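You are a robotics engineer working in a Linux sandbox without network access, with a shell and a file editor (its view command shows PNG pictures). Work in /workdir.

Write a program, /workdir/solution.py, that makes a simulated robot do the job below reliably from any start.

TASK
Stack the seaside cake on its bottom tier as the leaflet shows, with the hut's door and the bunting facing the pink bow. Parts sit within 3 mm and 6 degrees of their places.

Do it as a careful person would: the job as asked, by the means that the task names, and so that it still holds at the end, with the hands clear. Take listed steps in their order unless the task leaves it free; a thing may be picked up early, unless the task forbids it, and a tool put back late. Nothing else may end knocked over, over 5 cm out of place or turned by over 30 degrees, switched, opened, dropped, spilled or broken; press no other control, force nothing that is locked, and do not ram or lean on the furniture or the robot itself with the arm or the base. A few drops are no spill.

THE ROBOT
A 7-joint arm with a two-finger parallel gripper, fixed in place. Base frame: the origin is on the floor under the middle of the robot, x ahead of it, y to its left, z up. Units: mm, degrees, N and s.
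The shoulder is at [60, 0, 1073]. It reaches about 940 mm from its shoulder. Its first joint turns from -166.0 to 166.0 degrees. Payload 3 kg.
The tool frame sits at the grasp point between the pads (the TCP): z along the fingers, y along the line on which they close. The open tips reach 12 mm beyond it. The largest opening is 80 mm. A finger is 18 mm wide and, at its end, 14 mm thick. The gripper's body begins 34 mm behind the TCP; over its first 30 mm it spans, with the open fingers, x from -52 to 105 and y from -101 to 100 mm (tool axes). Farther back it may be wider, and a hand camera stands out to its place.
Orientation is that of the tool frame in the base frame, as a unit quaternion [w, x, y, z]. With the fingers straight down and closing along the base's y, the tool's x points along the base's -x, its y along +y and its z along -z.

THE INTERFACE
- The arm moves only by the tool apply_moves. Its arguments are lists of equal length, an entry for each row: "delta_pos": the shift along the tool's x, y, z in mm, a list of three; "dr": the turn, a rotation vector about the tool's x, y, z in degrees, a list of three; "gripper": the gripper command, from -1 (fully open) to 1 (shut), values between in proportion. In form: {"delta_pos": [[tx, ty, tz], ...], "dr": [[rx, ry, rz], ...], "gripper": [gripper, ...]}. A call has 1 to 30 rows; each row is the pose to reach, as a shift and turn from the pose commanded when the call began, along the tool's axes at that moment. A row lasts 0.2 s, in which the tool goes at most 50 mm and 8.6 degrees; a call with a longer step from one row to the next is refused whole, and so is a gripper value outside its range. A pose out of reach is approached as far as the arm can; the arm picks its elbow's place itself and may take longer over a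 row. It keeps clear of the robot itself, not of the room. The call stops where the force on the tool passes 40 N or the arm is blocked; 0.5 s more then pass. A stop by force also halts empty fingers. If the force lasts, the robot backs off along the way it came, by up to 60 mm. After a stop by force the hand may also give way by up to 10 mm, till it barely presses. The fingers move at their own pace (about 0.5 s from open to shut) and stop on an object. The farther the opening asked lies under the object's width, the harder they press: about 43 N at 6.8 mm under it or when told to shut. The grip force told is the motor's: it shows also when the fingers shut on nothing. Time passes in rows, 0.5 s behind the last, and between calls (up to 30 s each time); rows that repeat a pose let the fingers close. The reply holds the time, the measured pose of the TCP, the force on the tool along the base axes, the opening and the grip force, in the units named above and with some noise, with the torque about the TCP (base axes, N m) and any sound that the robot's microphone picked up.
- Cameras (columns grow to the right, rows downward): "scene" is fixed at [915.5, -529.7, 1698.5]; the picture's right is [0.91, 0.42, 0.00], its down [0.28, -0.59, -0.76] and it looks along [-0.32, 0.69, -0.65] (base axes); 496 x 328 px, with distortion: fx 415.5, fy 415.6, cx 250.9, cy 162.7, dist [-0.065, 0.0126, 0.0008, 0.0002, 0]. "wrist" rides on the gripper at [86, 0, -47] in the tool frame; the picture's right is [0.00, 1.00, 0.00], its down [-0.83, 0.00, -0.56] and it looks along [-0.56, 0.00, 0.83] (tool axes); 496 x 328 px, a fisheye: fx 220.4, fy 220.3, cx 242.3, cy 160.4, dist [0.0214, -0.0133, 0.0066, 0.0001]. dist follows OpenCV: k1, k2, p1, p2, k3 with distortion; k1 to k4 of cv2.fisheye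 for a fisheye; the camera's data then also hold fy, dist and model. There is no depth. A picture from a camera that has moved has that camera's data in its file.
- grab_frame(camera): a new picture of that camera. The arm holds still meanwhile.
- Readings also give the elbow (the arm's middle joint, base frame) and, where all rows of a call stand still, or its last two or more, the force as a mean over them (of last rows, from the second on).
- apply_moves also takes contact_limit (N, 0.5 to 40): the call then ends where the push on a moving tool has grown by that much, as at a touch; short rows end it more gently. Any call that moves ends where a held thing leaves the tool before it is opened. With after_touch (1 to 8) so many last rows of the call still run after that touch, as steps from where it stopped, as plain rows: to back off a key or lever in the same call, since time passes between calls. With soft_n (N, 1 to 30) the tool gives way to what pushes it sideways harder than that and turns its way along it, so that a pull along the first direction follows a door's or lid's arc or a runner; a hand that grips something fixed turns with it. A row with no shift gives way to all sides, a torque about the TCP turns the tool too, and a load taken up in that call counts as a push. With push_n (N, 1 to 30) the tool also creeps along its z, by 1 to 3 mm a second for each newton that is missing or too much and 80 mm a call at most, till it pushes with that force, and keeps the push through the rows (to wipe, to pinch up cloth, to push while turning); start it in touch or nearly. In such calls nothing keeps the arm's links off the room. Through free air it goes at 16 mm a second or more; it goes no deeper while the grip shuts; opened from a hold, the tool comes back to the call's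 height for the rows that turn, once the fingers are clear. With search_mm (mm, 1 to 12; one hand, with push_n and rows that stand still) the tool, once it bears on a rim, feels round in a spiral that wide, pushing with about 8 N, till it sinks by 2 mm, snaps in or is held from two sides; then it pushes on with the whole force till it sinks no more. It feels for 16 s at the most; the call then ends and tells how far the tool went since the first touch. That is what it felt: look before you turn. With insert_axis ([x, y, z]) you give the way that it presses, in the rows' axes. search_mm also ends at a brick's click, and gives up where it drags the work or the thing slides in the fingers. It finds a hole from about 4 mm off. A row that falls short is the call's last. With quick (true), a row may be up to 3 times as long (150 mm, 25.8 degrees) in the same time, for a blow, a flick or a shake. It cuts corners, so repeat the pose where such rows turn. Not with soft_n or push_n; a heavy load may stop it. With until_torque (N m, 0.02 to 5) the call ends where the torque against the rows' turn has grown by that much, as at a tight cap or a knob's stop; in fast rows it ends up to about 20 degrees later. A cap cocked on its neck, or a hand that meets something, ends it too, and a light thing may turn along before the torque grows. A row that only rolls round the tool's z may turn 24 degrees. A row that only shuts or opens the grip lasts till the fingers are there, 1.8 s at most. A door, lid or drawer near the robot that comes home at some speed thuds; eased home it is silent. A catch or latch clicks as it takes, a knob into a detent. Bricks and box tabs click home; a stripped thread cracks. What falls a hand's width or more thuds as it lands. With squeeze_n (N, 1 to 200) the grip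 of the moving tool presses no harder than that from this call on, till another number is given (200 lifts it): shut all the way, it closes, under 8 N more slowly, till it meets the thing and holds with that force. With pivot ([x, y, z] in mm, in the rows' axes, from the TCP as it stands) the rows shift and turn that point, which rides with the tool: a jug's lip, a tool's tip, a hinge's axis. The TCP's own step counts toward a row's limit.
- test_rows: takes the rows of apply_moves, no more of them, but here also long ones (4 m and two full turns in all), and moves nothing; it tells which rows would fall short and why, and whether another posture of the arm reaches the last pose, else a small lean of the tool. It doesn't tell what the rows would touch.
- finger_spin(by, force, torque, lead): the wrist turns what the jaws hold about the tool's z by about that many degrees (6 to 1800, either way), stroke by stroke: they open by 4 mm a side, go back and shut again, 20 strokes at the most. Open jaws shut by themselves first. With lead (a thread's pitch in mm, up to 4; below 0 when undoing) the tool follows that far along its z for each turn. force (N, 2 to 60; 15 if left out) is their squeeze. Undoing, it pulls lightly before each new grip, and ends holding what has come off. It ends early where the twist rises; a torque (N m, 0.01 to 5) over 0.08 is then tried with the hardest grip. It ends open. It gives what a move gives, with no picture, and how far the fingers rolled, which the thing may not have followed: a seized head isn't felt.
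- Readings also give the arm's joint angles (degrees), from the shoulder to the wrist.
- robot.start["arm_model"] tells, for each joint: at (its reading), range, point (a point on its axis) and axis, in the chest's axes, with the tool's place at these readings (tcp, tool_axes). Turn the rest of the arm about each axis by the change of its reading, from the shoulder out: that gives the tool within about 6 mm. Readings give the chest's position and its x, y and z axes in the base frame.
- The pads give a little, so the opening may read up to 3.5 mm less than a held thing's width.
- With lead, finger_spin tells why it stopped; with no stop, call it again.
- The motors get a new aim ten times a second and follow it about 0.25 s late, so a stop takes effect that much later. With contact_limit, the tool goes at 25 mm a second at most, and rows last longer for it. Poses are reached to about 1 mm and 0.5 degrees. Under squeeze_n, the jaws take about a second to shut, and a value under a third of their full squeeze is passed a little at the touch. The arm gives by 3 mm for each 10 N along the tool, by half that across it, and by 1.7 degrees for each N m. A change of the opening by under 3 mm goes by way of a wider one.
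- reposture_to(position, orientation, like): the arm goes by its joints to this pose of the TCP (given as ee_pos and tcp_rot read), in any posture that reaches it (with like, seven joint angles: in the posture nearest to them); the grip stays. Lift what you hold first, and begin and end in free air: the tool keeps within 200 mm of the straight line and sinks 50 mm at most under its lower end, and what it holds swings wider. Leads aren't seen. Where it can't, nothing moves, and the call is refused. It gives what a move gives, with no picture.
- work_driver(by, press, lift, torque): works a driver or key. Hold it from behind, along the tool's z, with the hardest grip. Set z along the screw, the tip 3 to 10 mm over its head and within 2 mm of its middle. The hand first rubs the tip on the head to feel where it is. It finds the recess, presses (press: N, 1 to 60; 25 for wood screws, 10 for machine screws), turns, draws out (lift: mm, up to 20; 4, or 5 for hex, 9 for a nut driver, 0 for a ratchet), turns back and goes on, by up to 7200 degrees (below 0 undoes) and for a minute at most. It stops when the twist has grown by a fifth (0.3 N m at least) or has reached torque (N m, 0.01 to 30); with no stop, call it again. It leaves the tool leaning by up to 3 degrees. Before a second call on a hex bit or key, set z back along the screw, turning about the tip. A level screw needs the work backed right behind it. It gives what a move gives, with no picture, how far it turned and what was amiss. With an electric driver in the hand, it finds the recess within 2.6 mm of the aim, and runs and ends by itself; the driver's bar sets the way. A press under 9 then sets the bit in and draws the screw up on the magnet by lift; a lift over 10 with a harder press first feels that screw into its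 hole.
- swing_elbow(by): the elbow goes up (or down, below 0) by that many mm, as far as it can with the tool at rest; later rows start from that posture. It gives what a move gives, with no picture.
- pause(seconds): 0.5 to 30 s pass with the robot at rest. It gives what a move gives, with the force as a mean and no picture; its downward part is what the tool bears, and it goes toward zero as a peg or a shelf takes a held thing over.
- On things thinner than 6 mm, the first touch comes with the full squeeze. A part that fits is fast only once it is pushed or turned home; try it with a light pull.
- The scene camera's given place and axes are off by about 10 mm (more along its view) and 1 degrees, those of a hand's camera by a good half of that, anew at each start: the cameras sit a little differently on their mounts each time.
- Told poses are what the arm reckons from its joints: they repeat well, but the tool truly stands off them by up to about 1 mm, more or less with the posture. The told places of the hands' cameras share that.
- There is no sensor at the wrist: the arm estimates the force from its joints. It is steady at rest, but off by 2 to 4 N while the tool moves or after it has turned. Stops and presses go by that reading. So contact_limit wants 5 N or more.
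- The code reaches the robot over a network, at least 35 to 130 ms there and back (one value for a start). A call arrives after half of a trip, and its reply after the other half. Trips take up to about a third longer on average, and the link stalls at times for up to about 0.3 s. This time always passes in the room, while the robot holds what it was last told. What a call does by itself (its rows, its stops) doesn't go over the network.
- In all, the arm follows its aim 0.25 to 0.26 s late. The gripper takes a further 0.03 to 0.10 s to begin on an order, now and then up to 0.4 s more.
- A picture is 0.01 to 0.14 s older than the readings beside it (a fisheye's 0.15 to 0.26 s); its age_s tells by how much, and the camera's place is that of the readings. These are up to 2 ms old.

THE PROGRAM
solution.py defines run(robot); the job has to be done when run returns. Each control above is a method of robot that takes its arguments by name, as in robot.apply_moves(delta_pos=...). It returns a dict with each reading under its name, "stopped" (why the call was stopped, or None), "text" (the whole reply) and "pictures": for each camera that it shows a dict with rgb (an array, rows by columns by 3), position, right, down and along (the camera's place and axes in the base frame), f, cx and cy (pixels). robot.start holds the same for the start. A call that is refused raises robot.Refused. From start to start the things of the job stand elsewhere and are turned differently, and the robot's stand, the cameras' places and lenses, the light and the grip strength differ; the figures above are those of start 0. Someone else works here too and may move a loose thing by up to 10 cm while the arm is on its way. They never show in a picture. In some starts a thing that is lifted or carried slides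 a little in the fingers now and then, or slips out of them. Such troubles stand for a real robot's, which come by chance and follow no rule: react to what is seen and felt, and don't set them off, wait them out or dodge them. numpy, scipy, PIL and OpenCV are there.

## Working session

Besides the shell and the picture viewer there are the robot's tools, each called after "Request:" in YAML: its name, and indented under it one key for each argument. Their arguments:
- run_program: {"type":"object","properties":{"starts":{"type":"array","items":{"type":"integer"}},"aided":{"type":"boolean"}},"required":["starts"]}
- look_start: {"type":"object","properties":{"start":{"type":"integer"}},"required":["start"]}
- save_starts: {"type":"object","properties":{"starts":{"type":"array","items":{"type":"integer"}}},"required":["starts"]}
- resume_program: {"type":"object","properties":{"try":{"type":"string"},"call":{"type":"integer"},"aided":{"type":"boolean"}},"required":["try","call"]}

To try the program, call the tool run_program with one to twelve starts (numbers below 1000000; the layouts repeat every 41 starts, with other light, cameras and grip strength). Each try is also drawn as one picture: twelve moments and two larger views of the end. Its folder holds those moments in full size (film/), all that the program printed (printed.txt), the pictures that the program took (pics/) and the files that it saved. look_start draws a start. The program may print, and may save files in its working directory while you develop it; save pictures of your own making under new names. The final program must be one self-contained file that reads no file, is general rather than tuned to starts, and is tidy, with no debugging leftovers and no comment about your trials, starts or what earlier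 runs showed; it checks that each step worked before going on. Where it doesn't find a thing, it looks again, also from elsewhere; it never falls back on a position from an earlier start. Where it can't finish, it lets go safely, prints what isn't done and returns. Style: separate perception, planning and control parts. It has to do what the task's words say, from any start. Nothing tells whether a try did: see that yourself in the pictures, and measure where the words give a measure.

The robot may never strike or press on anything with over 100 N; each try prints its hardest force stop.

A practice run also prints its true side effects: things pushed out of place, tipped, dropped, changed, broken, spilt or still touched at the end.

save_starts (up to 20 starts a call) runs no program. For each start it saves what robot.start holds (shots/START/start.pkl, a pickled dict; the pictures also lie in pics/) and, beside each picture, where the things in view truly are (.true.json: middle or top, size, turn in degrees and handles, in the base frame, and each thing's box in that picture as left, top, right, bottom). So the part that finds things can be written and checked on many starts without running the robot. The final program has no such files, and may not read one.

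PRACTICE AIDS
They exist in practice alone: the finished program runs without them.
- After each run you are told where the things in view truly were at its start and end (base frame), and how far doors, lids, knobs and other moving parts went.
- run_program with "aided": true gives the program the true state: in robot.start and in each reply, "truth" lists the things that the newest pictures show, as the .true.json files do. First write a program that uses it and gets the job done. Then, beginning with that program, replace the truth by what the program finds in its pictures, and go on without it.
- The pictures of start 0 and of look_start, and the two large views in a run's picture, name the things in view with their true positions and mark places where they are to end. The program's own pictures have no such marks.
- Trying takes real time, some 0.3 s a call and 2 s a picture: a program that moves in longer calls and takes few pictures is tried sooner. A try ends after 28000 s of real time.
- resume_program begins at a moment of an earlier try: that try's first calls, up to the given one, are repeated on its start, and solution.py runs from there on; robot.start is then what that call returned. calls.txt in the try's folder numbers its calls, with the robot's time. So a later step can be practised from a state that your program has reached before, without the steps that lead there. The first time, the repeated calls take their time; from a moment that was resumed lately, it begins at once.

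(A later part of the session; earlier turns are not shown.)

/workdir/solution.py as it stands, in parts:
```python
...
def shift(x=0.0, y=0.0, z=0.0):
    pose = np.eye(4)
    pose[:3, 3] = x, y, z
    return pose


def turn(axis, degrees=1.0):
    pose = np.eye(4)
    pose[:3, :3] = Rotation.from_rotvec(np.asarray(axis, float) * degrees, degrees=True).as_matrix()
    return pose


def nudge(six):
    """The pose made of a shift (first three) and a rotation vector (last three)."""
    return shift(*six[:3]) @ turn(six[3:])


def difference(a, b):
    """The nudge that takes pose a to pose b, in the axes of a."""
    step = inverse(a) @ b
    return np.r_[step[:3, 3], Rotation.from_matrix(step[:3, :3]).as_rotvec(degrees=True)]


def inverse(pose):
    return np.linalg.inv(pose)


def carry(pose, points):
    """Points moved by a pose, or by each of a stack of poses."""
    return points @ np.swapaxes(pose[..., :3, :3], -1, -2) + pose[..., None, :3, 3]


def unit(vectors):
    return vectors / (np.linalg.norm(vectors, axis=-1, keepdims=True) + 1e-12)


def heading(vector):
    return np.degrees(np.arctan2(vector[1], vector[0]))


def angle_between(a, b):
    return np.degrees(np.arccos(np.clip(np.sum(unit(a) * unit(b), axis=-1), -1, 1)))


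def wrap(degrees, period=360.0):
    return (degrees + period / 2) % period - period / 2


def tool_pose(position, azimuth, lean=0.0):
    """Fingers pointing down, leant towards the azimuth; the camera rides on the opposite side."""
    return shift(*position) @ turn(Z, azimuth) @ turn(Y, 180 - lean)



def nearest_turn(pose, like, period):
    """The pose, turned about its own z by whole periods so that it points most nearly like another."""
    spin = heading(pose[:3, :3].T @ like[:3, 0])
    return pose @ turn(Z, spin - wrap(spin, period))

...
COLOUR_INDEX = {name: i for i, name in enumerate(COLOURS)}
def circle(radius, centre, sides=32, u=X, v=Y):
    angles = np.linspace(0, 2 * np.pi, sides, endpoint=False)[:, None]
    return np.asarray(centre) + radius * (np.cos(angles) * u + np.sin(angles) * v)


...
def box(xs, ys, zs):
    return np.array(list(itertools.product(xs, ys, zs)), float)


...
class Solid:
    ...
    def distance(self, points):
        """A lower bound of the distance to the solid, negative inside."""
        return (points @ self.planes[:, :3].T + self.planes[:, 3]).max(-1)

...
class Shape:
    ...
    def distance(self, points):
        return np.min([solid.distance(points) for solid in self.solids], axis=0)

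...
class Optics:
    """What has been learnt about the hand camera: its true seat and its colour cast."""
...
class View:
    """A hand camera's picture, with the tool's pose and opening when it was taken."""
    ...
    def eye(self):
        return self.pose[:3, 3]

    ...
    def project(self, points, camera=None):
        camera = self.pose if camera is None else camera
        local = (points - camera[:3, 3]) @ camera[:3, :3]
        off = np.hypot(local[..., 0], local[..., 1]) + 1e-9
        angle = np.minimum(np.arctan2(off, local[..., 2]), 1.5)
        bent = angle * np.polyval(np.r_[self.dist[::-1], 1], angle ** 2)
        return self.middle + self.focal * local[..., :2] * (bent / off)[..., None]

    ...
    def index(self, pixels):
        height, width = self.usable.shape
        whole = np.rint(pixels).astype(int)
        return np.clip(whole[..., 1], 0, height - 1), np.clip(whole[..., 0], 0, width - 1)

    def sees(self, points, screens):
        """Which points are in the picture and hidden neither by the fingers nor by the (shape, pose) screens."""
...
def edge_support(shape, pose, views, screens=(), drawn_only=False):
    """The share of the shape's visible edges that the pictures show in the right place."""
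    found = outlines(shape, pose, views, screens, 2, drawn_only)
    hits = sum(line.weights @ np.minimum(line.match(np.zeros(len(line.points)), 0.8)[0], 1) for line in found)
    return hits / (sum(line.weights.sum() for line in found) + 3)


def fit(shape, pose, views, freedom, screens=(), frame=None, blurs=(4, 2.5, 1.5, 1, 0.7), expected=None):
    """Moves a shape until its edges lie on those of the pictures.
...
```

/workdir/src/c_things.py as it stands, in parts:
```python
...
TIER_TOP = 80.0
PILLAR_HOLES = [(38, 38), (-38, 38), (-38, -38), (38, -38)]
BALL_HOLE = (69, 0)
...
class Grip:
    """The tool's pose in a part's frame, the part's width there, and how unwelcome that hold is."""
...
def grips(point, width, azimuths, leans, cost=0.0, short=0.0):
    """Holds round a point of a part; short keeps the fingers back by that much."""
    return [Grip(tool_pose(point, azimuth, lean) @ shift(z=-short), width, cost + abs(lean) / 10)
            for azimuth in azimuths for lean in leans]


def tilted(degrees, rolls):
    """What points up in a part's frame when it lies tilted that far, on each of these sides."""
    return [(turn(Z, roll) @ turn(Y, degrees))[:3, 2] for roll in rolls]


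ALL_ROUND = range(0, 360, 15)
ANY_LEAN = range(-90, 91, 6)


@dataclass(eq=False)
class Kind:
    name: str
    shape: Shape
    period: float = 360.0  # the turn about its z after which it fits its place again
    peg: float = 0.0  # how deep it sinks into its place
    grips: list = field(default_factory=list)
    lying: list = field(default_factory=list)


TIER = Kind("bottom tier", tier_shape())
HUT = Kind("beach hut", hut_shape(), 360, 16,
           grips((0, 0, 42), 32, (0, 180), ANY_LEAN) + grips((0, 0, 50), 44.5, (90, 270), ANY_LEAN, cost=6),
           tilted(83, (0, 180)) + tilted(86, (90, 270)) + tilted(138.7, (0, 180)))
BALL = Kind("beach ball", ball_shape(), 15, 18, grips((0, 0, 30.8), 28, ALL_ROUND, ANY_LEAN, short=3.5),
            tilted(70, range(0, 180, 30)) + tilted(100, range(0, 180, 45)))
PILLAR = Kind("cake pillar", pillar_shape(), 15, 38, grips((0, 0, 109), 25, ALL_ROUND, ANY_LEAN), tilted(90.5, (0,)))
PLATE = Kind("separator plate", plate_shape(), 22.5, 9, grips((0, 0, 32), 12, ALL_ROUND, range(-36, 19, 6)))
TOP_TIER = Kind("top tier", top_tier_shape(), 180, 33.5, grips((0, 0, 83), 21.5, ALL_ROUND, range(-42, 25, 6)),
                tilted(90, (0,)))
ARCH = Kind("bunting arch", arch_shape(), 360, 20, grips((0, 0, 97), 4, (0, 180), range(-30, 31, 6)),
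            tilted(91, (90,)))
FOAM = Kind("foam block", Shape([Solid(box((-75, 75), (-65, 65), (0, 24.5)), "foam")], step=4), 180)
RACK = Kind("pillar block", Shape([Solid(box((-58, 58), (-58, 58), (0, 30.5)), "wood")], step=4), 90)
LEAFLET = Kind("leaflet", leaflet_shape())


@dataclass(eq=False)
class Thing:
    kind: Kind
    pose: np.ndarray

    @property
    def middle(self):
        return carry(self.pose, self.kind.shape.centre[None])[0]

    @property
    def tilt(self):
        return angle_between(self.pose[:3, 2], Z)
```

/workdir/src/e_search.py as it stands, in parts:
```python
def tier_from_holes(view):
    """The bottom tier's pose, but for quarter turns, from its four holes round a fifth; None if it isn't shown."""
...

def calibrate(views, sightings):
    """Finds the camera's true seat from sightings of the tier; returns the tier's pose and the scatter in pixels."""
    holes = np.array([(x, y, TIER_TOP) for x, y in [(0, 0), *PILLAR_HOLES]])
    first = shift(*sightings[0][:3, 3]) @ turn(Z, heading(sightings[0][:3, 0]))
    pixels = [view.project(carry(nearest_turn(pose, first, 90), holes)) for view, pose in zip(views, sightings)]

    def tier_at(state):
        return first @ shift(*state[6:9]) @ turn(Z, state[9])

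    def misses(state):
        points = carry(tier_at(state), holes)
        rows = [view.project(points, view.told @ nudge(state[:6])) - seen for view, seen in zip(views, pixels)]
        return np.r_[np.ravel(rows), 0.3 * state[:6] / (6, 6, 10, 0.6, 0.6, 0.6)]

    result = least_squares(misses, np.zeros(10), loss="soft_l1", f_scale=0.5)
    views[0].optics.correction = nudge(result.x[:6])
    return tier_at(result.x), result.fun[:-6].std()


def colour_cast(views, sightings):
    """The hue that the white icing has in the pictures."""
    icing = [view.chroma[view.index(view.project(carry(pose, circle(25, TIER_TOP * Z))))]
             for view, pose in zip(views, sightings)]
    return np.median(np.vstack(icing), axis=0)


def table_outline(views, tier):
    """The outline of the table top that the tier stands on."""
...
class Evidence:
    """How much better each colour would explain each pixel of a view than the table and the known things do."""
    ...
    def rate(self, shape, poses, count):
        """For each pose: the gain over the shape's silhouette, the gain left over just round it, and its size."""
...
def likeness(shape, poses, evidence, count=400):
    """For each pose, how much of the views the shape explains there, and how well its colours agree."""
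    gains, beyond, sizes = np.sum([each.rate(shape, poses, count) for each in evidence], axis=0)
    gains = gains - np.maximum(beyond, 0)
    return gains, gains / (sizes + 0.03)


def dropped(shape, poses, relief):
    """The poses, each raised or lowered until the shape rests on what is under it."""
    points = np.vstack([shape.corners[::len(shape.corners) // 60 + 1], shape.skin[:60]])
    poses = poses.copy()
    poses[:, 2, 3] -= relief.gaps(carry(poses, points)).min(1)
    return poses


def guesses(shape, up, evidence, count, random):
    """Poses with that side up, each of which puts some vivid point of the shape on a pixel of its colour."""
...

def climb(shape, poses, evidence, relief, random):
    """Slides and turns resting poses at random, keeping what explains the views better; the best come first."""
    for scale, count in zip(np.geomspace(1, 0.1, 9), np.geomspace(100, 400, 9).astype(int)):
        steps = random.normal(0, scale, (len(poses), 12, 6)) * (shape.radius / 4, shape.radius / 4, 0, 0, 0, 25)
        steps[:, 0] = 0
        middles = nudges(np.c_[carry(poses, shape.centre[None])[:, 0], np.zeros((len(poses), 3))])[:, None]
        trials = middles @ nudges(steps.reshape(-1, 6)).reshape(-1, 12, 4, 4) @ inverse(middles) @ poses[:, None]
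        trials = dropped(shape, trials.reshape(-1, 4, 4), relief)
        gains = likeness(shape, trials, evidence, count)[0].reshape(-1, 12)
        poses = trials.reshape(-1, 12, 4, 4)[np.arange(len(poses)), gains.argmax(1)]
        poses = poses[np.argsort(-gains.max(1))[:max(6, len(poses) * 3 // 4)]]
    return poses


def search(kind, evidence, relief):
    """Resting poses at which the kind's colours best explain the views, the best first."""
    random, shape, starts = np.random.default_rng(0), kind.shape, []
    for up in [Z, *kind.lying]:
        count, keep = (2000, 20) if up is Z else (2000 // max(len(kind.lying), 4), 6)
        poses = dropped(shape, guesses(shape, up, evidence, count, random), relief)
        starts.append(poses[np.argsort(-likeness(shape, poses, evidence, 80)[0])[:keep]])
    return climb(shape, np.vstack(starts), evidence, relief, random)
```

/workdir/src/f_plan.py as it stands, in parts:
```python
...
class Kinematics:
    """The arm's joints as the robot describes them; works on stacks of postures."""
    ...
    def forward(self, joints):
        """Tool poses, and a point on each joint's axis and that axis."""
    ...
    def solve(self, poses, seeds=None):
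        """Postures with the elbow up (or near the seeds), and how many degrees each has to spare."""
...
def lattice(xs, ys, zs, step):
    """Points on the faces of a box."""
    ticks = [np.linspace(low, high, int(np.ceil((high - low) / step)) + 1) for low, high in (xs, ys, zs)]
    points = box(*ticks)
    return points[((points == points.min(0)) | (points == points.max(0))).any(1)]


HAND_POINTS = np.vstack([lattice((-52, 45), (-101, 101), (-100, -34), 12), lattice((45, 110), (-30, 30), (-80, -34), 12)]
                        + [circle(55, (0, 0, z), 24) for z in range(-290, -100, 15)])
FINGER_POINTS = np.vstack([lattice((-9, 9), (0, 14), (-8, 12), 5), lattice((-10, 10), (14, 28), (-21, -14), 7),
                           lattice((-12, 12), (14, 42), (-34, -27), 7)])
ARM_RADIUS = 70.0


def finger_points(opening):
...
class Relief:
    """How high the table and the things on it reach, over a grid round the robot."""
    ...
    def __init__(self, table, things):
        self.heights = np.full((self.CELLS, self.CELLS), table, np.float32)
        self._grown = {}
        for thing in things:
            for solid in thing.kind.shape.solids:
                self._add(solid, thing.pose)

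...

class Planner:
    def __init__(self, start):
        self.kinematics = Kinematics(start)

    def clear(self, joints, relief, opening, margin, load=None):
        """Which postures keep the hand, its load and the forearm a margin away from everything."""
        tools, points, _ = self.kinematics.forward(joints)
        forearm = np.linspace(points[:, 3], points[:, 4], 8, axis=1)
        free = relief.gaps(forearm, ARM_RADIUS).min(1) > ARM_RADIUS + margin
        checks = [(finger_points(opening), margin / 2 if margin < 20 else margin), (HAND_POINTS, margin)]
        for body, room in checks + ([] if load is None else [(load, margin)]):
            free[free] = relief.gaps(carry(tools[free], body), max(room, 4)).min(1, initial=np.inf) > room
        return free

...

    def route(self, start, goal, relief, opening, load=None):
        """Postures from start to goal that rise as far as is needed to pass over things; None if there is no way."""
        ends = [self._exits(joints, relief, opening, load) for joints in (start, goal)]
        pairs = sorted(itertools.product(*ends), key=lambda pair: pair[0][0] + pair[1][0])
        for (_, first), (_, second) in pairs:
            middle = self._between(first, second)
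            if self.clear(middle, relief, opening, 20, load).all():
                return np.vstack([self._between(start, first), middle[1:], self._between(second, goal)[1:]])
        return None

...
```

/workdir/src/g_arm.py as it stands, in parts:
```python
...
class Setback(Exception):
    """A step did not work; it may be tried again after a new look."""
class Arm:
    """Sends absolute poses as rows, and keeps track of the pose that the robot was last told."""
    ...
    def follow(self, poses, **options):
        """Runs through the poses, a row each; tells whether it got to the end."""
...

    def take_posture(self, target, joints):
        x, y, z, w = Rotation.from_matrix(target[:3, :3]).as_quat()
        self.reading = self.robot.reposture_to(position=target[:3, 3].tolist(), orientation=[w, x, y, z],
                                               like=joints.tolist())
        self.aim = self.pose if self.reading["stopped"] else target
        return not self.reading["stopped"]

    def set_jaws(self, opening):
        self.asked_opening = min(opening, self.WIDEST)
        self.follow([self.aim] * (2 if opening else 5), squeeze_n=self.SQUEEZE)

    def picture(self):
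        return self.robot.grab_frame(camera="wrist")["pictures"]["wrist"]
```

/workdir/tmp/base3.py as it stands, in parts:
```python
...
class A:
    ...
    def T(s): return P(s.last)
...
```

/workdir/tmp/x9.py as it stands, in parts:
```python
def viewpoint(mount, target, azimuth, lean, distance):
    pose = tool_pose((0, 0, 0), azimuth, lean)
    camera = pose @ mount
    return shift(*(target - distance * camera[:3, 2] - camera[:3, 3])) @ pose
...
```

```bash
cd /workdir; python3 - <<'E'
s=open('src/e_search.py').read()
s=s.replace('''def dropped(shape, poses, relief):
    """The poses, each raised or lowered until the shape rests on what is under it."""
    points = np.vstack([shape.corners[::len(shape.corners) // 60 + 1], shape.skin[:60]])
    poses = poses.copy()
    poses[:, 2, 3] -= relief.gaps(carry(poses, points)).min(1)
    return poses
''','''def dropped(shape, poses, relief, sunk=0.0):
    """The poses, each raised or lowered until the shape rests on what is under it, or has sunk that far into it."""
    points = carry(poses, np.vstack([shape.corners[::len(shape.corners) // 60 + 1], shape.skin[:60]]))
    floors = points[..., 2].min(1, keepdims=True)
    gaps = relief.gaps(points) + np.maximum(floors + sunk - points[..., 2], 0)
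    poses = poses.copy()
    poses[:, 2, 3] -= np.minimum(gaps.min(1), floors[:, 0] - relief.table)
    return poses
''')
s=s.replace("def climb(shape, poses, evidence, relief, random):","def climb(shape, poses, evidence, relief, sunk, random):").replace("trials.reshape(-1, 4, 4), relief)","trials.reshape(-1, 4, 4), relief, sunk)").replace("[:max(6, len(poses) * 3 // 4)]]","[:max(3, len(poses) * 3 // 4)]]")
s=s[:s.index('def search(')]+'''def search(kind, evidence, relief):
    """Resting poses at which the kind's colours best explain the views."""
    random, shape, found = np.random.default_rng(0), kind.shape, []
    rests = [([Z], 0), ([Z], kind.peg), (kind.lying, 0)] if kind.peg else [([Z], 0)]
    for ups, sunk in rests:
        starts = []
        for up in ups:
            poses = dropped(shape, guesses(shape, up, evidence, 1500 // min(len(ups), 5), random), relief, sunk)
            starts.extend(poses[np.argsort(-likeness(shape, poses, evidence, 80)[0])[:max(16 // len(ups), 5)]])
        if starts:
            found.extend(climb(shape, np.array(starts), evidence, relief, sunk, random)[:3])
    return found


def best_turn(shape, pose, views, screens, turns):
    """The pose turned about its own z so that the marks on the shape match best."""
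    return max((pose @ turn(Z, angle) for angle in turns),
               key=lambda turned: edge_support(shape, turned, views, screens, drawn_only=True))


class Scene:
    """What is known of the table and the things on it."""

    def __init__(self, tier_pose, outline):
        self.tier = Thing(TIER, tier_pose)
        self.table, self.outline = tier_pose[2, 3], outline
        self.things = [self.tier]

    def all(self, kind):
        return [thing for thing in self.things if thing.kind is kind]

    def present(self, *without):
        return [thing for thing in self.things if thing.pose is not None and thing not in without]

    def screens(self, *without):
        return [(thing.kind.shape, thing.pose) for thing in self.present(*without)]

    def relief(self, *without):
        return Relief(self.table, self.present(*without))

    def support(self, thing, views, pose=None):
        return edge_support(thing.kind.shape, thing.pose if pose is None else pose, views, self.screens(thing))

    def fitted(self, thing, views, freedom, pose=None, **options):
        pose = thing.pose if pose is None else pose
        return fit(thing.kind.shape, pose, views, freedom, self.screens(thing), **options)

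    def refined(self, thing, views, pose):
        """The pose fitted as closely as the way in which the thing rests allows."""
        kind = thing.kind
        stands = angle_between(pose[:3, 2], Z) < 1 and abs(pose[2, 3] - self.table) < 1.5
        if stands:
            pose = shift(*pose[:2, 3], self.table) @ turn(Z, heading(pose[:3, 0]))
        reach, tilt = max(5, kind.shape.radius / 12), 0.05 if stands else kind.wobble
        freedom = (reach, reach, 0.05 if stands else 1.5, tilt, tilt, 10)
        pose = self.fitted(thing, views, freedom, pose, blurs=(6, 4, 2.5, 1.5, 1, 0.7))
        if kind in (PLATE, TOP_TIER):
            pose = best_turn(kind.shape, pose, views, self.screens(thing), np.arange(0, kind.period, 3.75))
            pose = self.fitted(thing, views, freedom, pose, blurs=(2.5, 1.5, 1, 0.7))
        return pose

    def sockets(self, thing):
        """The poses at which the blocks could hold the thing."""
        places = [block.pose @ local for block in self.present() for kind, local in block.kind.sockets if kind is thing.kind]
        return [place for place in places
                if all(np.linalg.norm(other.pose[:3, 3] - place[:3, 3]) > 10 for other in self.present(thing))]

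    def locate(self, thing, views):
        """Looks for the thing in the views and tells whether it was found; if so, it is given its new pose."""
        shape, screens = thing.kind.shape, self.screens(thing)
        evidence = [Evidence(view, screens, self.table, self.outline) for view in views]
        known = [] if thing.pose is None else [thing.pose]
        for source in (lambda: self.sockets(thing), lambda: known + search(thing.kind, evidence, self.relief(thing))):
            rough = np.array(source()).reshape(-1, 4, 4)
            best = np.argsort(-likeness(shape, rough, evidence)[0])[:4] if len(rough) else []
            found = []
            for pose in (self.refined(thing, views, rough[i]) for i in best):
                (gain,), (agreement,) = likeness(shape, pose[None], evidence)
                support = self.support(thing, views, pose)
                if support > 0.42 and agreement > 0.3:
                    found.append((gain * (0.5 + support), pose))
            if found:
                thing.pose = max(found, key=lambda pair: pair[0])[1]
                return True
        return False

    def gone(self, view):
        """The things that the view plainly shows not to be where they were."""
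        logs, missed = view.colours(), []
        for thing in self.present():
            shape = thing.kind.shape
            points, colours = carry(thing.pose, shape.skin[:150]), np.unique(shape.skin_colours)
            facing = np.sum(shape.skin_normals[:150] @ thing.pose[:3, :3].T * unit(view.eye - points), axis=1) > 0.5
            seen = facing & view.sees(points, self.screens(thing))
            near = np.linalg.norm(thing.middle - view.eye) < (260 if thing.kind is ARCH else 650)
            if near and seen.sum() > 0.6 * facing.sum():
                pixels = logs[view.index(view.project(points[seen]))]
                if np.mean(pixels[:, colours].max(1) > -1.2) < 0.4:
                    missed.append(thing)
        return missed
'''
s=s.replace('''def calibrate(views, sightings):''','''def tier_front(views, pose):
    """The tier's pose turned by quarters so that the ball's hole and the pink bow are where they belong."""
    def signs(turned):
        hole = carry(turned, np.vstack([[*BALL_HOLE, TIER_TOP], circle(7, (*BALL_HOLE, TIER_TOP), 8)]))
        bow, total = carry(turned, box(range(-20, 21, 4), (-93,), range(10, 31, 4))), 0
        for view in views:
            if view.sees(hole, []).all():
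                grey = view.tones[view.index(view.project(hole))][:, 0]
                total += 1 - grey[0] / np.median(grey[1:])
            seen = bow[view.sees(bow, [(TIER.shape, turned)])]
            total += np.sum(view.colours()[view.index(view.project(seen))][:, COLOUR_INDEX["pink"]] > -1) / len(bow)
        return total

    return max((pose @ turn(Z, angle) for angle in (0, 90, 180, 270)), key=signs)


def calibrate(views, sightings):''')
open('src/e_search.py','w').write(s)

s=open('src/c_things.py').read()
s=s.replace('''    lying: list = field(default_factory=list)
''','''    lying: list = field(default_factory=list)
    wobble: float = 3.0  # how far its tilt may differ from that of the nearest way to rest
    sockets: list = field(default_factory=list)  # the kinds that it holds ready, and where
''')
s=s.replace("short=3.5),\n            tilted(70, range(0, 180, 30)) + tilted(100, range(0, 180, 45)))","short=5),\n            tilted(70, range(0, 180, 30)) + tilted(100, range(0, 180, 45)), wobble=15)")
s=s.replace('''"foam")], step=4), 180)''','''"foam")], step=4), 180,
            sockets=[(ARCH, turn(Z, side) @ shift(y=38.3, z=4)) for side in (0, 180)])''')
s=s.replace('''"wood")], step=4), 90)''','''"wood")], step=4), 90,
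            sockets=[(PILLAR, shift(x, y, 4)) for x in (-32, 32) for y in (-32, 32)])''')
s=s.replace('''    kind: Kind
    pose: np.ndarray

''','''    kind: Kind
    pose: np.ndarray = None  # None while it isn't known

''')
s=s.replace('''grips((0, 0, 50), 44.5, (90, 270), ANY_LEAN, cost=6),''','''grips((0, 0, 29), 36, (90, 270), ANY_LEAN, 6, short=6),''')
s=s.replace('''cost + abs(lean) / 10)''','''cost + abs(lean) / 10)''')
s=s.replace('''           grips((0, 0, 42), 32, (0, 180), ANY_LEAN) + grips((0, 0, 29), 36, (90, 270), ANY_LEAN, 6, short=6),''','''           grips((0, 0, 42), 32, (0, 180), ANY_LEAN) + grips((0, 0, 29), 36, (90, 270), SIDEWAYS, short=6),''')
s=s.replace('''ANY_LEAN = range(-90, 91, 6)
''','''ANY_LEAN = range(-90, 91, 6)
SIDEWAYS = [lean for lean in ANY_LEAN if abs(lean) > 50]
''')
open('src/c_things.py','w').write(s)

s=open('src/f_plan.py').read()
s=s.replace('''        self.heights = np.full((self.CELLS, self.CELLS), table, np.float32)''','''        self.table, self.heights = table, np.full((self.CELLS, self.CELLS), table, np.float32)''')
s=s.replace('''ARM_RADIUS = 70.0
''','''ARM_RADIUS = 70.0
MAST = np.array([-135.0, 175.0])  # the robot's own camera mast
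''')
s=s.replace('''HAND_POINTS = np.vstack([lattice((-52, 45), (-101, 101), (-100, -34), 12), lattice((45, 110), (-30, 30), (-80, -34), 12)]
''','''HAND_POINTS = np.vstack([lattice((-52, 45), (-101, 101), (-100, -34), 12), lattice((45, 110), (-30, 30), (-80, -34), 12),
                         lattice((-64, -52), (-35, 35), (-115, -64), 12)]
''')
s=s.replace('''class Planner:
    def __init__(self, start):
        self.kinematics = Kinematics(start)
''','''@dataclass(eq=False)
class Seat:
    """A place for a part on a base: the turn after which it fits again, and whether it is a close fit."""
    kind: Kind
    base: Thing
    local: np.ndarray
    period: float
    snug: bool = True
    filled: Thing = None

    @property
    def pose(self):
        return self.base.pose @ self.local

    def poses(self):
        return np.array([self.pose @ turn(Z, angle) for angle in np.arange(0, 360, self.period)])


def recipe(scene):
    """The leaflet's places, in the order of its steps."""
    tier, (plate,), (top,) = scene.tier, scene.all(PLATE), scene.all(TOP_TIER)
    places = [(HUT, tier, shift(z=TIER_TOP - HUT.peg)), (BALL, tier, shift(*BALL_HOLE, TIER_TOP - BALL.peg)),
              *[(PILLAR, tier, shift(x, y, TIER_TOP - PILLAR.peg)) for x, y in PILLAR_HOLES],
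              (PLATE, tier, shift(z=148.3)), (TOP_TIER, plate, shift(z=13.5)), (ARCH, top, shift(z=62.2 - ARCH.peg))]
    return [Seat(kind, base, local, kind.period) for kind, base, local in places]


def resting_places(scene, thing):
    """Where a part can be stood up for a while: on a free spot of the table, or in a free hole of the tier."""
    kind, relief = thing.kind, scene.relief(thing)
    ticks = np.arange(-420, 421, 60)
    spots = box(ticks, ticks, (0,)) + scene.tier.pose[:3, 3]
    edge = (spots[:, :2] @ scene.outline.equations[:, :2].T + scene.outline.equations[:, 2]).max(1)
    spots = spots[(edge < -100) & (relief.gaps(spots, kind.shape.radius + 15) > -3)]
    spots = spots[np.argsort(np.linalg.norm(spots, axis=1))[:16]]
    on_table = [Seat(kind, scene.tier, inverse(scene.tier.pose) @ shift(*spot), 30, snug=False) for spot in spots]
    holes = [shift(x, y, TIER_TOP - kind.peg + 3 * (kind is BALL)) for x, y in PILLAR_HOLES if kind in (HUT, BALL)]
    free = [hole for hole in holes if relief.gaps((scene.tier.pose @ hole)[:3, 3], 20) > -kind.peg - 3]
    return [Seat(kind, scene.tier, hole, 15, snug=False) for hole in free], on_table


class Planner:
    APPROACH = 70.0

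    def __init__(self, start):
        self.kinematics = Kinematics(start)
''')
s=s.replace('''        free = relief.gaps(forearm, ARM_RADIUS).min(1) > ARM_RADIUS + margin
''','''        free = relief.gaps(forearm, ARM_RADIUS).min(1) > ARM_RADIUS + margin
        for body, room in ((forearm, 90), (carry(tools, HAND_POINTS[::12]), 115 + margin)):
            free &= np.linalg.norm(body[..., :2] - MAST, axis=-1).min(1) > room
''')
s=s.replace('''    def route(self, start''','''    def viewpoint(self, poses, costs, relief):
        """The cheapest of these poses that is in reach and in free air, or None."""
        joints, spare = self.kinematics.solve(poses)
        costs = np.where((spare > 3) & self.clear(joints, relief, 80, 24), costs, np.inf)
        return poses[costs.argmin()] if np.isfinite(costs.min()) else None

    def close_view(self, mount, target, wish, relief):
        """A pose from which the camera has a clear sight of the target, near a wished (azimuth, lean, distance)."""
        changes = box(range(-60, 61, 12), range(-24, 25, 12), (0, 40, 90, 160))
        poses = np.array([tool_pose((0, 0, 0), azimuth, lean) for azimuth, lean, _ in changes + wish])
        cameras, distances = poses @ mount, changes[:, 2:] + wish[2]
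        eyes = target - distances * cameras[:, :3, 2]
        poses[:, :3, 3] = eyes - cameras[:, :3, 3]
        hidden = np.mean([relief.gaps(np.linspace(target - drop * Z, eyes, 30)[2:], 8).min(0) < 0 for drop in (0, 12)], 0)
        return self.viewpoint(poses, np.abs(changes) @ (1 / 12, 1 / 12, 1 / 40) + 6 * hidden, relief)

    def placings(self, holds, seats, relief, width):
        """For each hold (the tool's pose in the part's frame): the least cost of seating it, the seat and the pose."""
        kind = seats[0].kind
        options = [(seat, pose) for seat in seats for pose in seat.poses()]
        tools = np.array([pose for _, pose in options])[None] @ holds[:, None]
        moves = [(np.eye(4), shift(z=-45)), (shift(z=kind.peg + 30), np.eye(4))]
        if kind is PLATE:
            moves += [(seats[0].pose @ turn(Z, angle) @ inverse(seats[0].pose), np.eye(4)) for angle in (-45, 45)]
        costs = self.rate(tools.reshape(-1, 4, 4), relief, width + 10, moves)[0].reshape(len(holds), -1)
        if seats[0].snug:
            costs -= [np.linalg.norm(pose[:3, 3] - self.kinematics.shoulder) / 30 for _, pose in options]
        return [(row.min(), *options[row.argmin()]) for row in costs]

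    def grasp(self, thing, seats, relief, most_lean):
        """The best grip that serves both to take the thing and to seat it, or None."""
        kind, spin = thing.kind, np.eye(4)
        if kind in (BALL, PILLAR) and thing.tilt > 3:
            spin = turn(Z, heading(thing.pose[2, :2]))
        grips = [Grip(spin @ grip.pose, grip.width, grip.cost) for grip in kind.grips
                 if angle_between(grip.pose[:3, 2], -Z) <= most_lean]
        tools = np.array([thing.pose @ grip.pose for grip in grips])
        costs = np.array([grip.cost for grip in grips]) + 20 * np.abs(tools[:, 2, 1])
        costs[(tools[:, 2, 2] > -0.6) | (np.abs(tools[:, 2, 1]) > 0.25)] = np.inf
        moves = [(np.eye(4), shift(z=-self.APPROACH)), (shift(z=45), np.eye(4))]
        for width in {grip.width for grip in grips}:
            these = np.flatnonzero(np.isfinite(costs) & [grip.width == width for grip in grips])
            if len(these):
                costs[these] += self.rate(tools[these], relief, width + 20, moves)[0]
        order = [i for i in np.argsort(costs) if np.isfinite(costs[i])]
        batch = max(2, 600 // sum(len(seat.poses()) for seat in seats))
        for first in range(0, len(order), batch):
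            these = order[first:first + batch]
            rated = self.placings(np.array([grips[i].pose for i in these]), seats, relief, grips[these[0]].width)
            totals = costs[these] + [cost for cost, _, _ in rated]
            if np.isfinite(totals.min()):
                return grips[these[totals.argmin()]]
        return None

    def route(self, start''')
open('src/f_plan.py','w').write(s)

s=open('src/g_arm.py').read()
old=s[s.index('    def take_posture'):]
s=s.replace(old,'''    def take_posture(self, target, joints):
        """Goes to the pose in the posture nearest to these joints; tells whether it is there."""
        x, y, z, w = Rotation.from_matrix(target[:3, :3]).as_quat()
        try:
            self.reading = self.robot.reposture_to(position=target[:3, 3].tolist(), orientation=[w, x, y, z],
                                                   like=joints.tolist())
        except self.robot.Refused:
            pass
        there = np.abs(difference(self.pose, target)).max() < 4
        self.aim = target if there else self.pose
        return there

    def line_up(self, target, point, tolerance):
        """Hops on the spot until a point that rides with the tool is level with where the target puts it."""
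        wanted, slips = carry(target, point[None])[0], []
        for _ in range(7):
            aim = shift(*-np.mean(slips, axis=0)) @ target if slips else target
            if not self.follow([shift(z=3) @ aim, aim, aim]):
                return False
            reached = carry(self.pose, point[None])[0]
            if np.linalg.norm((reached - wanted)[:2]) < tolerance:
                break
            slips.append((reached - carry(aim, point[None])[0]) * (1, 1, 0))
        return True

    def press(self, depth, force):
        """Goes straight down, by this depth at most, until it meets the force; tells whether it met it."""
        top = self.aim
        if self.slide(shift(z=-depth) @ top, 2, contact_limit=force):
            return False
        self.aim = shift(z=self.pose[2, 3] - top[2, 3]) @ top
        return True

    def set_jaws(self, opening):
        self.asked_opening = min(opening, self.WIDEST)
        self.follow([self.aim] * (2 if opening else 5), squeeze_n=self.SQUEEZE)

    def picture(self):
        return self.robot.grab_frame(camera="wrist")["pictures"]["wrist"]
''')
open('src/g_arm.py','w').write(s)
E
cat > src/h_job.py <<'E'


# ----------------------------------------------------------------------------
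# Control: travelling and looking
# ----------------------------------------------------------------------------

class Pilot:
    """Takes the hand, and what it holds, from place to place, and keeps the scene up to date."""
    STOCK = [TOP_TIER, FOAM, RACK, PILLAR, PILLAR, PILLAR, PILLAR, PLATE, LEAFLET, ARCH, HUT, BALL]
    # Overviews: azimuth from the tier's, distance and height from the shoulder, and lean.
    SWEEPS = [[(-28, 420, 60, 0), (0, 420, 70, 12), (28, 420, 60, -8)],
              [(42, 600, 10, -6), (14, 640, 20, -6), (-14, 640, 20, -6), (-42, 600, 10, -6)],
              [(-45, 480, -90, 0), (-22, 480, -90, 0), (0, 400, -60, -10), (22, 480, -90, 0), (45, 480, -90, 0)]]
    # Looks at the tier that tell how the camera sits: azimuth from the tier's, lean, distance.
    GAUGING = [(95, 0, 200), (45, -24, 230), (0, 18, 220), (-45, -24, 280), (-95, 0, 200)]

    def __init__(self, robot):
        self.arm, self.planner, self.optics = Arm(robot), Planner(robot.start), Optics()
        self.shoulder = self.planner.kinematics.shoulder
        self.first_view = View(robot.start["pictures"]["wrist"], self.arm.pose, self.arm.opening, self.optics)
        self.scene, self.held, self.in_hand = None, None, None

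    def azimuth(self, point):
        return heading(point - self.shoulder)

    def relief(self):
        """What the hand must stay above; until the table has been seen, that is all below the shoulder."""
        if self.scene is None or any(thing.pose is None for thing in self.scene.all(LEAFLET)):
            return Relief(self.shoulder[2] - 60, [])
        return self.scene.relief(self.held)

    def check_hold(self):
        """Keeps a held part's pose up to date, and notices when it has left the fingers."""
        if self.held:
            self.held.pose = self.arm.pose @ self.in_hand
            if self.arm.opening < 2:
                lost, self.held, self.held.pose = self.held, None, None
                raise Setback(f"the {lost.kind.name} slipped out of the fingers")

    def slide(self, target, step, settle=0, **options):
        arrived = self.arm.slide(target, step, settle, **options)
        self.check_hold()
        if not arrived:
            raise Setback(f"the arm was stopped: {self.arm.reading['stopped']}")

    def travel(self, target):
        arm, kinematics = self.arm, self.planner.kinematics
        (start,), _ = kinematics.solve(arm.aim[None], arm.joints[None])
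        (goal,), _ = kinematics.solve(target[None])
        load = carry(self.in_hand, self.held.kind.shape.skin) if self.held else None
        way = self.planner.route(start, goal, self.relief(), arm.opening, load)
        if way is None:
            raise Setback("there is no clear way for the arm")
        arm.follow([*kinematics.forward(way)[0][2:-1:2], target])
        self.check_hold()
        arrived = not arm.reading["stopped"] and arm.take_posture(target, goal)
        self.check_hold()
        if not arrived:
            raise Setback(f"the arm didn't arrive: {arm.reading['stopped']}")

    def snap(self):
        self.slide(self.arm.aim, 1)
        return View(self.arm.picture(), self.arm.pose, self.arm.opening, self.optics)

    def visit(self, poses):
        """A view from each of the poses that there is."""
        views = []
        for pose in poses:
            if pose is not None:
                self.travel(pose)
                views.append(self.snap())
        return views

    def overviews(self, azimuth, stations):
        changes = box(range(-12, 13, 4), (0, 60, 120), (0, 60, 120))
        poses = [self.planner.viewpoint(np.array([
            tool_pose(self.shoulder + (reach + out) * turn(Z, azimuth + aside + by)[:3, 0] + (height + up) * Z,
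                      azimuth + aside + by, lean) for by, out, up in changes]),
            np.abs(changes) @ (1 / 4, 1 / 50, 1 / 50), self.relief()) for aside, reach, height, lean in stations]
        return self.visit(poses if self.azimuth(self.arm.aim[:3, 3]) < azimuth + stations[0][0] / 2 + stations[-1][0] / 2
                          or stations[0][0] > stations[-1][0] else poses[::-1])

    def close_views(self, target, wishes, ignoring=None):
        mount, relief = inverse(self.first_view.tool) @ self.first_view.pose, self.relief()
        sight = relief if ignoring is None else self.scene.relief(ignoring)
        return self.visit([self.planner.close_view(mount, target, wish, relief, sight) for wish in wishes])

    def first_sight_of_tier(self):
        pose, start = tier_from_holes(self.first_view), self.azimuth(self.arm.aim[:3, 3])
        for aside, reach in itertools.product((0, 40, -40, 80, -80), (420, 560)):
            if pose is None:
                pose = next(map(tier_from_holes, self.overviews(start + aside, [(0, reach, 60, 0)])), None)
        if pose is None:
            raise Setback("the bottom tier is nowhere to be seen")
        return pose

    def gauge(self, views):
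        """Learns the camera's seat and colour cast from views of the bare tier; returns the tier's pose."""
        pairs = [(view, pose) for view in views if (pose := tier_from_holes(view)) is not None]
        if len(pairs) < 3:
            raise Setback("the bottom tier wasn't seen well enough")
        views, sightings = zip(*pairs)
        self.optics.cast = colour_cast(views, sightings)
        pose, scatter = calibrate(views, sightings)
        if scatter > 1:
            raise Setback("the views of the bottom tier disagree")
        return tier_front(views, pose)

    def survey(self):
        """Finds the tier, the table and everything on it, and gauges the camera."""
        self.scene = None
        azimuth = self.azimuth(self.first_sight_of_tier()[:3, 3])
        views = self.overviews(azimuth, self.SWEEPS[0])
        tier = self.gauge(views)
        scene = self.scene = Scene(tier, table_outline(views, tier))
        scene.things += [Thing(kind) for kind in self.STOCK]
        self.find_missing(views, needed=[LEAFLET])
        side = 1 if self.azimuth(self.arm.aim[:3, 3]) > azimuth else -1
        close = self.close_views(tier[:3, 3] + TIER_TOP * Z, [(azimuth + side * aside, *rest) for aside, *rest in self.GAUGING])
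        better = self.gauge(close + views)
        scene.table = better[2, 3]
        for thing in scene.present():
            thing.pose = shift(*(better - tier)[:3, 3]) @ thing.pose
        scene.tier.pose = better
        for thing in scene.present(scene.tier):
            thing.pose = scene.refined(thing, views + close, thing.pose)
        self.find_missing(views + close, needed=[])

    def find_missing(self, views, needed):
        """Looks in the views for things whose place isn't known, and from elsewhere for those of the needed kinds."""
        scene, sweeps = self.scene, iter(self.SWEEPS)
        while True:
            for thing in scene.things:
                if thing.pose is None and views:
                    scene.locate(thing, views)
            missing = [thing.kind.name for thing in scene.things if thing.pose is None and thing.kind in needed]
            if not missing:
                return
            stations = next(sweeps, None)
            if stations is None:
                raise Setback(f"the {missing[0]} is nowhere to be seen")
            views = self.overviews(self.azimuth(scene.tier.middle), stations)

    def inspect(self, thing):
        """Measures a thing's pose from two sides."""
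        azimuth = self.azimuth(thing.middle)
        side = 1 if wrap(heading(-self.arm.aim[:3, 0]) - azimuth) > 0 else -1
        views = self.close_views(thing.middle, [(azimuth + side * aside, 0, 150 + thing.kind.shape.radius)
                                                for aside in (45, -45)], thing)
        if len(views) < 2 or self.scene.gone_from(thing, views) or not self.scene.locate(thing, views):
            thing.pose = None
            raise Setback(f"the {thing.kind.name} isn't where it was")
        return views


# ----------------------------------------------------------------------------
# Control: the job
# ----------------------------------------------------------------------------

class Builder:
    SETBACKS = 25
    # Sideways offsets in the tool's axes for one try after another at a close fit.
    PECKS = [(0, 0), (0, 0), (0.8, 0), (-0.8, 0), (0, 0.7), (0, -0.7), (1.6, 0), (-1.6, 0),
             (0.9, 0.9), (-0.9, -0.9), (0.9, -0.9), (-0.9, 0.9), (2.4, 0), (-2.4, 0)]

    def __init__(self, robot):
        self.pilot = Pilot(robot)
        self.arm, self.planner = self.pilot.arm, self.pilot.planner
        self.seats = []

    @property
    def scene(self):
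        return self.pilot.scene

    def build(self):
        """Works through the leaflet; returns the names of the parts that aren't in their places."""
        for _ in range(self.SETBACKS):
            try:
                if not self.seats:
                    self.pilot.survey()
                    self.seats = recipe(self.scene)
                while open_seats := [seat for seat in self.seats if not seat.filled]:
                    self.fill([seat for seat in open_seats if seat.kind is open_seats[0].kind])
                break
            except Setback as setback:
                print(f"{setback}; looking again")
        return [seat.kind.name for seat in self.seats if not seat.filled] if self.seats else ["whole cake"]

    def fill(self, seats):
        """Brings a part to one of these seats, or to a resting place if it has to be stood up first."""
        pilot, kind = self.pilot, seats[0].kind
        if not pilot.held:
            self.arm.set_jaws(self.arm.WIDEST)
            pilot.find_missing([], needed=[kind])
            loose = [thing for thing in self.scene.all(kind) if all(seat.filled is not thing for seat in self.seats)]
            thing = min(loose, key=lambda thing: np.linalg.norm(thing.middle - pilot.shoulder))
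            pilot.inspect(thing)
            relief = self.scene.relief(thing)
            for places, most_lean in [(seats, 45), *[(places, 90) for places in resting_places(self.scene, thing)]]:
                grip = places and self.planner.grasp(thing, places, relief, most_lean)
                if grip:
                    break
            else:
                raise Setback(f"there is no way to take hold of the {kind.name}")
            self.pick(thing, grip)
            seats = places
        self.place(seats)

    def pick(self, thing, grip):
        pilot, arm, scene = self.pilot, self.arm, self.scene
        pilot.travel(thing.pose @ grip.pose @ shift(z=-Planner.APPROACH))
        arm.set_jaws(grip.width + 20)
        views = [pilot.snap()]
        pose = scene.fitted(thing, views, (1, 1, 0.3, 0.3, 0.3, 0.5))
        if scene.support(thing, views, pose) < 0.45 or np.linalg.norm((pose - thing.pose)[:3, 3]) > 3:
            raise Setback(f"the {thing.kind.name} isn't where it was")
        thing.pose, above = pose, arm.aim
        planned = pose @ grip.pose
        try:
            pilot.slide(planned, 5, 1, contact_limit=8)
            arm.set_jaws(0)
            if not -5 < arm.opening - grip.width < 5:
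                raise Setback(f"the fingers didn't close on the {thing.kind.name}")
        except Setback:
            arm.set_jaws(grip.width + 20)
            arm.slide(above, 12)
            raise
        pilot.held = thing
        pilot.in_hand = nudge(difference(arm.pose, planned) * (1, 0, 1, 0, 1, 0)) @ inverse(grip.pose)
        pilot.slide(shift(z=40) @ arm.aim, 8)

    def sight(self, seat):
        """Measures the held part and its base in one picture."""
        pilot, scene, thing = self.pilot, self.scene, self.pilot.held
        views = [pilot.snap()]
        tool = views[0].tool
        near = scene.fitted(thing, views, (0.6, 0.8, 0.4, 1, 1, 1.5), frame=tool)
        far = scene.fitted(thing, views, (5, 1, 5, 2, 6, 4), frame=tool, blurs=(12, 8, 5, 3, 2, 1.5, 1, 0.7))
        slid = scene.support(thing, views, far) > scene.support(thing, views, near) + 0.08
        thing.pose = far if slid else near
        pilot.in_hand = inverse(tool) @ thing.pose
        if seat.snug and thing.kind is not PLATE:
            seat.base.pose = scene.fitted(seat.base, views, (1, 1, 0.05, 0.02, 0.02, 0.5))

    def feel_for_pegs(self, seat, goal):
        """Turns the plate's goal so that its hidden pegs meet the pillars.

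        Half a scallop from the right turn the pegs land on the pillars' rims; farther off they pass them by.
        """
        def lands(angle):
            tool = goal @ turn(Z, angle * PLATE.period) @ inverse(self.pilot.in_hand)
            self.pilot.slide(shift(z=PLATE.peg + 6) @ tool, 6)
            landed = self.arm.press(PLATE.peg + 3, 6)
            self.pilot.slide(shift(z=PLATE.peg + 6) @ tool, 6)
            return landed

        scallops = {(True, True): 0, (True, False): -1, (False, True): 1, (False, False): 2}[lands(-0.5), lands(0.5)]
        if scallops and not lands(1.5 * np.sign(scallops)):
            raise Setback("the plate's pegs weren't felt on the pillars")
        return goal @ turn(Z, scallops * PLATE.period)

    def place(self, seats):
        pilot, arm, thing = self.pilot, self.arm, self.pilot.held
        kind = thing.kind
        (cost, seat, goal), = self.planner.placings(inverse(pilot.in_hand)[None], seats, pilot.relief(), arm.opening)
        if not np.isfinite(cost):
            raise Setback(f"the {kind.name} can't be brought to its place as it is held")
        spin = inverse(seat.pose) @ goal
        depth = kind.peg if goal[2, 3] > self.scene.table + 1 else 0

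        def tool_for(height, aside=(0, 0)):
            tool = shift(z=depth + height) @ seat.pose @ spin @ inverse(pilot.in_hand)
            return shift(*(aside[0] * np.cross(tool[:3, 1], -Z) + aside[1] * tool[:3, 1])) @ tool

        pilot.travel(tool_for(28))
        for attempt, peck in enumerate(self.PECKS):
            pilot.slide(tool_for(10, (0, 8 * (kind is ARCH))), 6)
            self.sight(seat)
            if kind is PLATE and attempt == 0:
                spin = inverse(seat.pose) @ self.feel_for_pegs(seat, seat.pose @ spin)
            pilot.slide(tool_for(7, peck), 5)
            arm.line_up(tool_for(3, peck), pilot.in_hand[:3, 3], 0.3 if seat.snug else 1)
            pilot.check_hold()
            arm.press(depth + 8 if seat.snug else depth + 4, 8 if kind is ARCH else 12)
            pilot.check_hold()
            if thing.pose[2, 3] - seat.pose[2, 3] < (2.5 if seat.snug else 4):
                return self.release(seat)
            pilot.slide(shift(z=seat.pose[2, 3] + depth + 8 - thing.pose[2, 3]) @ arm.aim, 5)
        raise Setback(f"the {kind.name} doesn't go in")

    def release(self, seat):
        pilot, arm, thing = self.pilot, self.arm, self.pilot.held
        arm.set_jaws(arm.opening + 12)
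        pilot.held = None
        pilot.slide(arm.aim @ shift(z=-50), 8)
        if seat.snug:
            views = [pilot.snap()]
            expected = nearest_turn(thing.pose, seat.pose, seat.period) if thing.kind is not BALL else thing.pose
            expected = seat.pose @ turn(Z, heading(inverse(seat.pose)[:3, :3] @ expected[:3, 0]))
            thing.pose = self.scene.fitted(thing, views, (1, 1, 0.05, 0.05, 0.05, 2), expected)
            if self.scene.support(thing, views) < 0.45:
                raise Setback(f"the {thing.kind.name} doesn't sit in its place")
            seat.filled = thing


def run(robot):
    undone = Builder(robot).build()
    print(f"Not done: {', '.join(undone)}." if undone else "The cake is stacked.")
E
python3 - <<'E'
s=open('/workdir/src/f_plan.py').read()
s=s.replace("def close_view(self, mount, target, wish, relief):","def close_view(self, mount, target, wish, relief, screens):").replace("hidden = np.mean([relief.gaps(np.linspace(target - drop * Z, eyes, 30)[2:], 8).min(0) < 0 for drop in (0, 12)], 0)","hidden = np.mean([screens.gaps(np.linspace(target, eyes, 30)[3:], room).min(0) < 0 for room in (4, 16)], 0)")
open('/workdir/src/f_plan.py','w').write(s)
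s=open('/workdir/src/e_search.py').read()
s=s[:s.index('    def gone(self, view):')]+'''    def gone_from(self, thing, views):
        """Whether one of the views plainly shows that the thing is no longer where it was."""
        shape = thing.kind.shape
        points, colours = carry(thing.pose, shape.skin[:150]), np.unique(shape.skin_colours)
        for view in views:
            facing = np.sum(shape.skin_normals[:150] @ thing.pose[:3, :3].T * unit(view.eye - points), axis=1) > 0.5
            seen = facing & view.sees(points, self.screens(thing))
            near = np.linalg.norm(thing.middle - view.eye) < (260 if thing.kind is ARCH else 650)
            if near and seen.sum() > 0.6 * facing.sum():
                logs = view.colours()[view.index(view.project(points[seen]))]
                if np.mean(logs[:, colours].max(1) > -1.2) < 0.4:
                    return True
        return False
'''
open('/workdir/src/e_search.py','w').write(s)
E
cat > tmp/dbg.py <<'E'


# ---- development logging (not part of the final file)
import pickle, time, os, traceback
np.set_printoptions(suppress=True, linewidth=200)
LOG = open('trace.txt', 'w', buffering=1); NV = [0]; T0 = time.time(); B = [None]
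def say(*a): print('%6.1f' % (B[0].arm.reading['t'] if B[0] else 0), *a, file=LOG)
def show(T): return 'None' if T is None else 'p%s y%.1f t%.1f' % (T[:3, 3].round(1), heading(T[:3, 0]), angle_between(T[:3, 2], Z))
def _wrap(cls, name, after=None, before=None):
    old = getattr(cls, name)
    def new(self, *a, **k):
        pre = before(self, *a, **k) if before else None; t0 = time.time()
        r = old(self, *a, **k)
        if after: after(self, r, pre, time.time() - t0, *a, **k)
        return r
    setattr(cls, name, new)
KNOWN = {'stopped','text','t','ee_pos','tcp_rot','contact_force','ft_torque','gripper_width','gripper_force','joint angles','elbow','chest position','chest axes','pictures','truth','mean force',"joints allow a turn about the tool's z of",'arm_model'}
def _follow(self, r, pre, dt, poses, **k):
    l = self.reading; extra = {a: b for a, b in l.items() if a not in KNOWN}
    if (l['stopped'] and 'contact_limit' not in k) or extra: say('   follow', l['stopped'], extra, l['ee_pos'], 'w', l['gripper_width'])
_wrap(Arm, 'follow', _follow)
def _picture(self):
    r = self.robot.grab_frame(camera='wrist'); self.truth = r.get('truth'); self.last = r['pictures']['wrist']; return self.last
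Arm.picture = _picture
def _snap(self, v, pre, dt):
    v.n = NV[0]; NV[0] += 1
    st = None if self.scene is None else dict(table=self.scene.table, outline=self.scene.outline.points[self.scene.outline.vertices], things=[(t.kind.name, t.pose) for t in self.scene.things])
    with open('views.pkl', 'ab') as f: pickle.dump(dict(p=self.arm.last, tool=v.tool, w=v.opening, corr=self.optics.correction, cast=self.optics.cast, scene=st, held=self.held and self.scene.things.index(self.held), truth=self.arm.truth, t=self.arm.reading['t']), f)
_wrap(Pilot, 'snap', _snap)
def _err(thing):
    tr = [t for t in (B[0].arm.truth or []) if t['name'] == thing.kind.name]
    if not tr or thing.pose is None: return ''
    t = min(tr, key=lambda t: np.linalg.norm(thing.middle - t['centre']))
    return 'ERR %s y%.0f t%d' % ((thing.middle - t['centre']).round(1), wrap(heading(thing.pose[:3, 0]) - t['yaw'], thing.kind.period), t['tilt'])
_wrap(Scene, 'locate', lambda s, r, p, dt, th, vs: say('locate', th.kind.name, [v.n for v in vs], r, show(th.pose), r and '%.2f' % s.support(th, vs), _err(th), '%.1fs' % dt))
_wrap(Pilot, 'gauge', lambda s, r, p, dt, vs: say('gauge', show(r), difference(np.eye(4), s.optics.correction).round(2), s.optics.cast.round(2)))
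_wrap(Planner, 'grasp', lambda s, r, p, dt, th, seats, *a: say('grasp', th.kind.name, len(seats), r and (round(r.cost, 1), r.width, 'lean %.0f' % angle_between((th.pose @ r.pose)[:3, 2], -Z)), '%.1fs' % dt))
_wrap(Builder, 'pick', lambda s, r, p, dt, th, g: say('picked', th.kind.name, 'v', NV[0] - 1, 'w', s.arm.opening))
def _sight(s, r, pre, dt, seat):
    th = s.pilot.held; v = s.pilot.lastview
    say('sight', v.n, 'hand', difference(np.eye(4), s.pilot.in_hand @ inverse(pre[0])).round(1), '%.2f' % s.scene.support(th, [v]), 'base', difference(pre[1], seat.base.pose).round(1)[[0, 1, 2, 5]], '%.2f' % s.scene.support(seat.base, [v]), 'w', s.arm.opening, _err(th))
_wrap(Pilot, 'snap', lambda s, v, p, dt: setattr(s, 'lastview', v))
_wrap(Builder, 'sight', _sight, lambda s, seat: (s.pilot.in_hand, seat.base.pose))
_wrap(Arm, 'press', lambda s, r, p, dt, d, f: say('press', round(d, 1), f, r, 'went %.1f' % (p[2, 3] - s.pose[2, 3]), 'side', (s.pose - p)[:2, 3].round(1), s.reading['contact_force']), lambda s, d, f: s.pose)
_wrap(Builder, 'release', lambda s, r, th, dt, seat: say('released', th.kind.name, 'v', NV[0] - 1, difference(seat.pose, th.pose).round(1), '%.2f' % s.scene.support(th, [s.pilot.lastview]), _err(th)), lambda s, seat: s.pilot.held)
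def _sb(self, *a): Exception.__init__(self, *a); say('SETBACK', *a, 'v', NV[0] - 1)
Setback.__init__ = _sb
_wrap(Builder, '__init__', lambda s, r, p, dt, robot: B.__setitem__(0, s))
E
cat > mk.sh <<'E'
#!/bin/bash
cd /workdir; if [ "$1" = final ]; then cat src/[a-z]_*.py > solution.py; else cat src/[a-z]_*.py tmp/dbg.py $@ > solution.py; fi
cd /tmp && python3 -c "exec(open('/workdir/solution.py').read())" && wc -l /workdir/solution.py
E
chmod +x mk.sh; sed -i 's/\[a-h\]_/[a-z]_/' tmp/lib.py; ./mk.sh
```

```text
1567 /workdir/solution.py
```

Request:
run_program:
  starts: [0]
  aided: true

```text
start 0: the program ran to its end; ended at 517 s after 327 calls; force stops 0; side effects: none; picture: runs/018_start0/film.png
truly, at the start (base frame, mm): bottom tier middle [463.0, 381.0, 780.0], turned -54.0 degrees; cake pillar middle [237.0, 488.0, 801.0], turned -45.0 degrees; cake pillar middle [283.0, 443.0, 801.0], turned -45.0 degrees; cake pillar middle [283.0, 533.0, 801.0], turned -45.0 degrees; cake pillar middle [328.0, 488.0, 801.0], turned -45.0 degrees; separator plate middle [376.0, 641.0, 763.0], turned -116.0 degrees; top tier middle [795.0, 256.0, 796.0], turned 84.0 degrees; beach hut middle [583.0, 85.0, 775.0], turned 121.0 degrees; beach ball middle [680.0, 351.0, 762.0], turned -107.0 degrees; bunting arch middle [658.0, 185.0, 799.0], turned -45.0 degrees
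truly, at the end (base frame, mm): bottom tier middle [462.0, 380.0, 780.0], turned -54.0 degrees; cake pillar middle [515.0, 371.0, 839.0], turned -52.0 degrees; cake pillar middle [453.0, 327.0, 839.0], turned 34.0 degrees; separator plate middle [462.0, 380.0, 911.0], turned -54.0 degrees; top tier middle [463.0, 380.0, 957.0], turned -54.0 degrees; beach hut middle [462.0, 380.0, 839.0], turned -54.0 degrees; beach ball middle [503.0, 324.0, 824.0], turned 66.0 degrees; bunting arch middle [463.0, 381.0, 998.0], turned -54.0 degrees
The cake is stacked.
```

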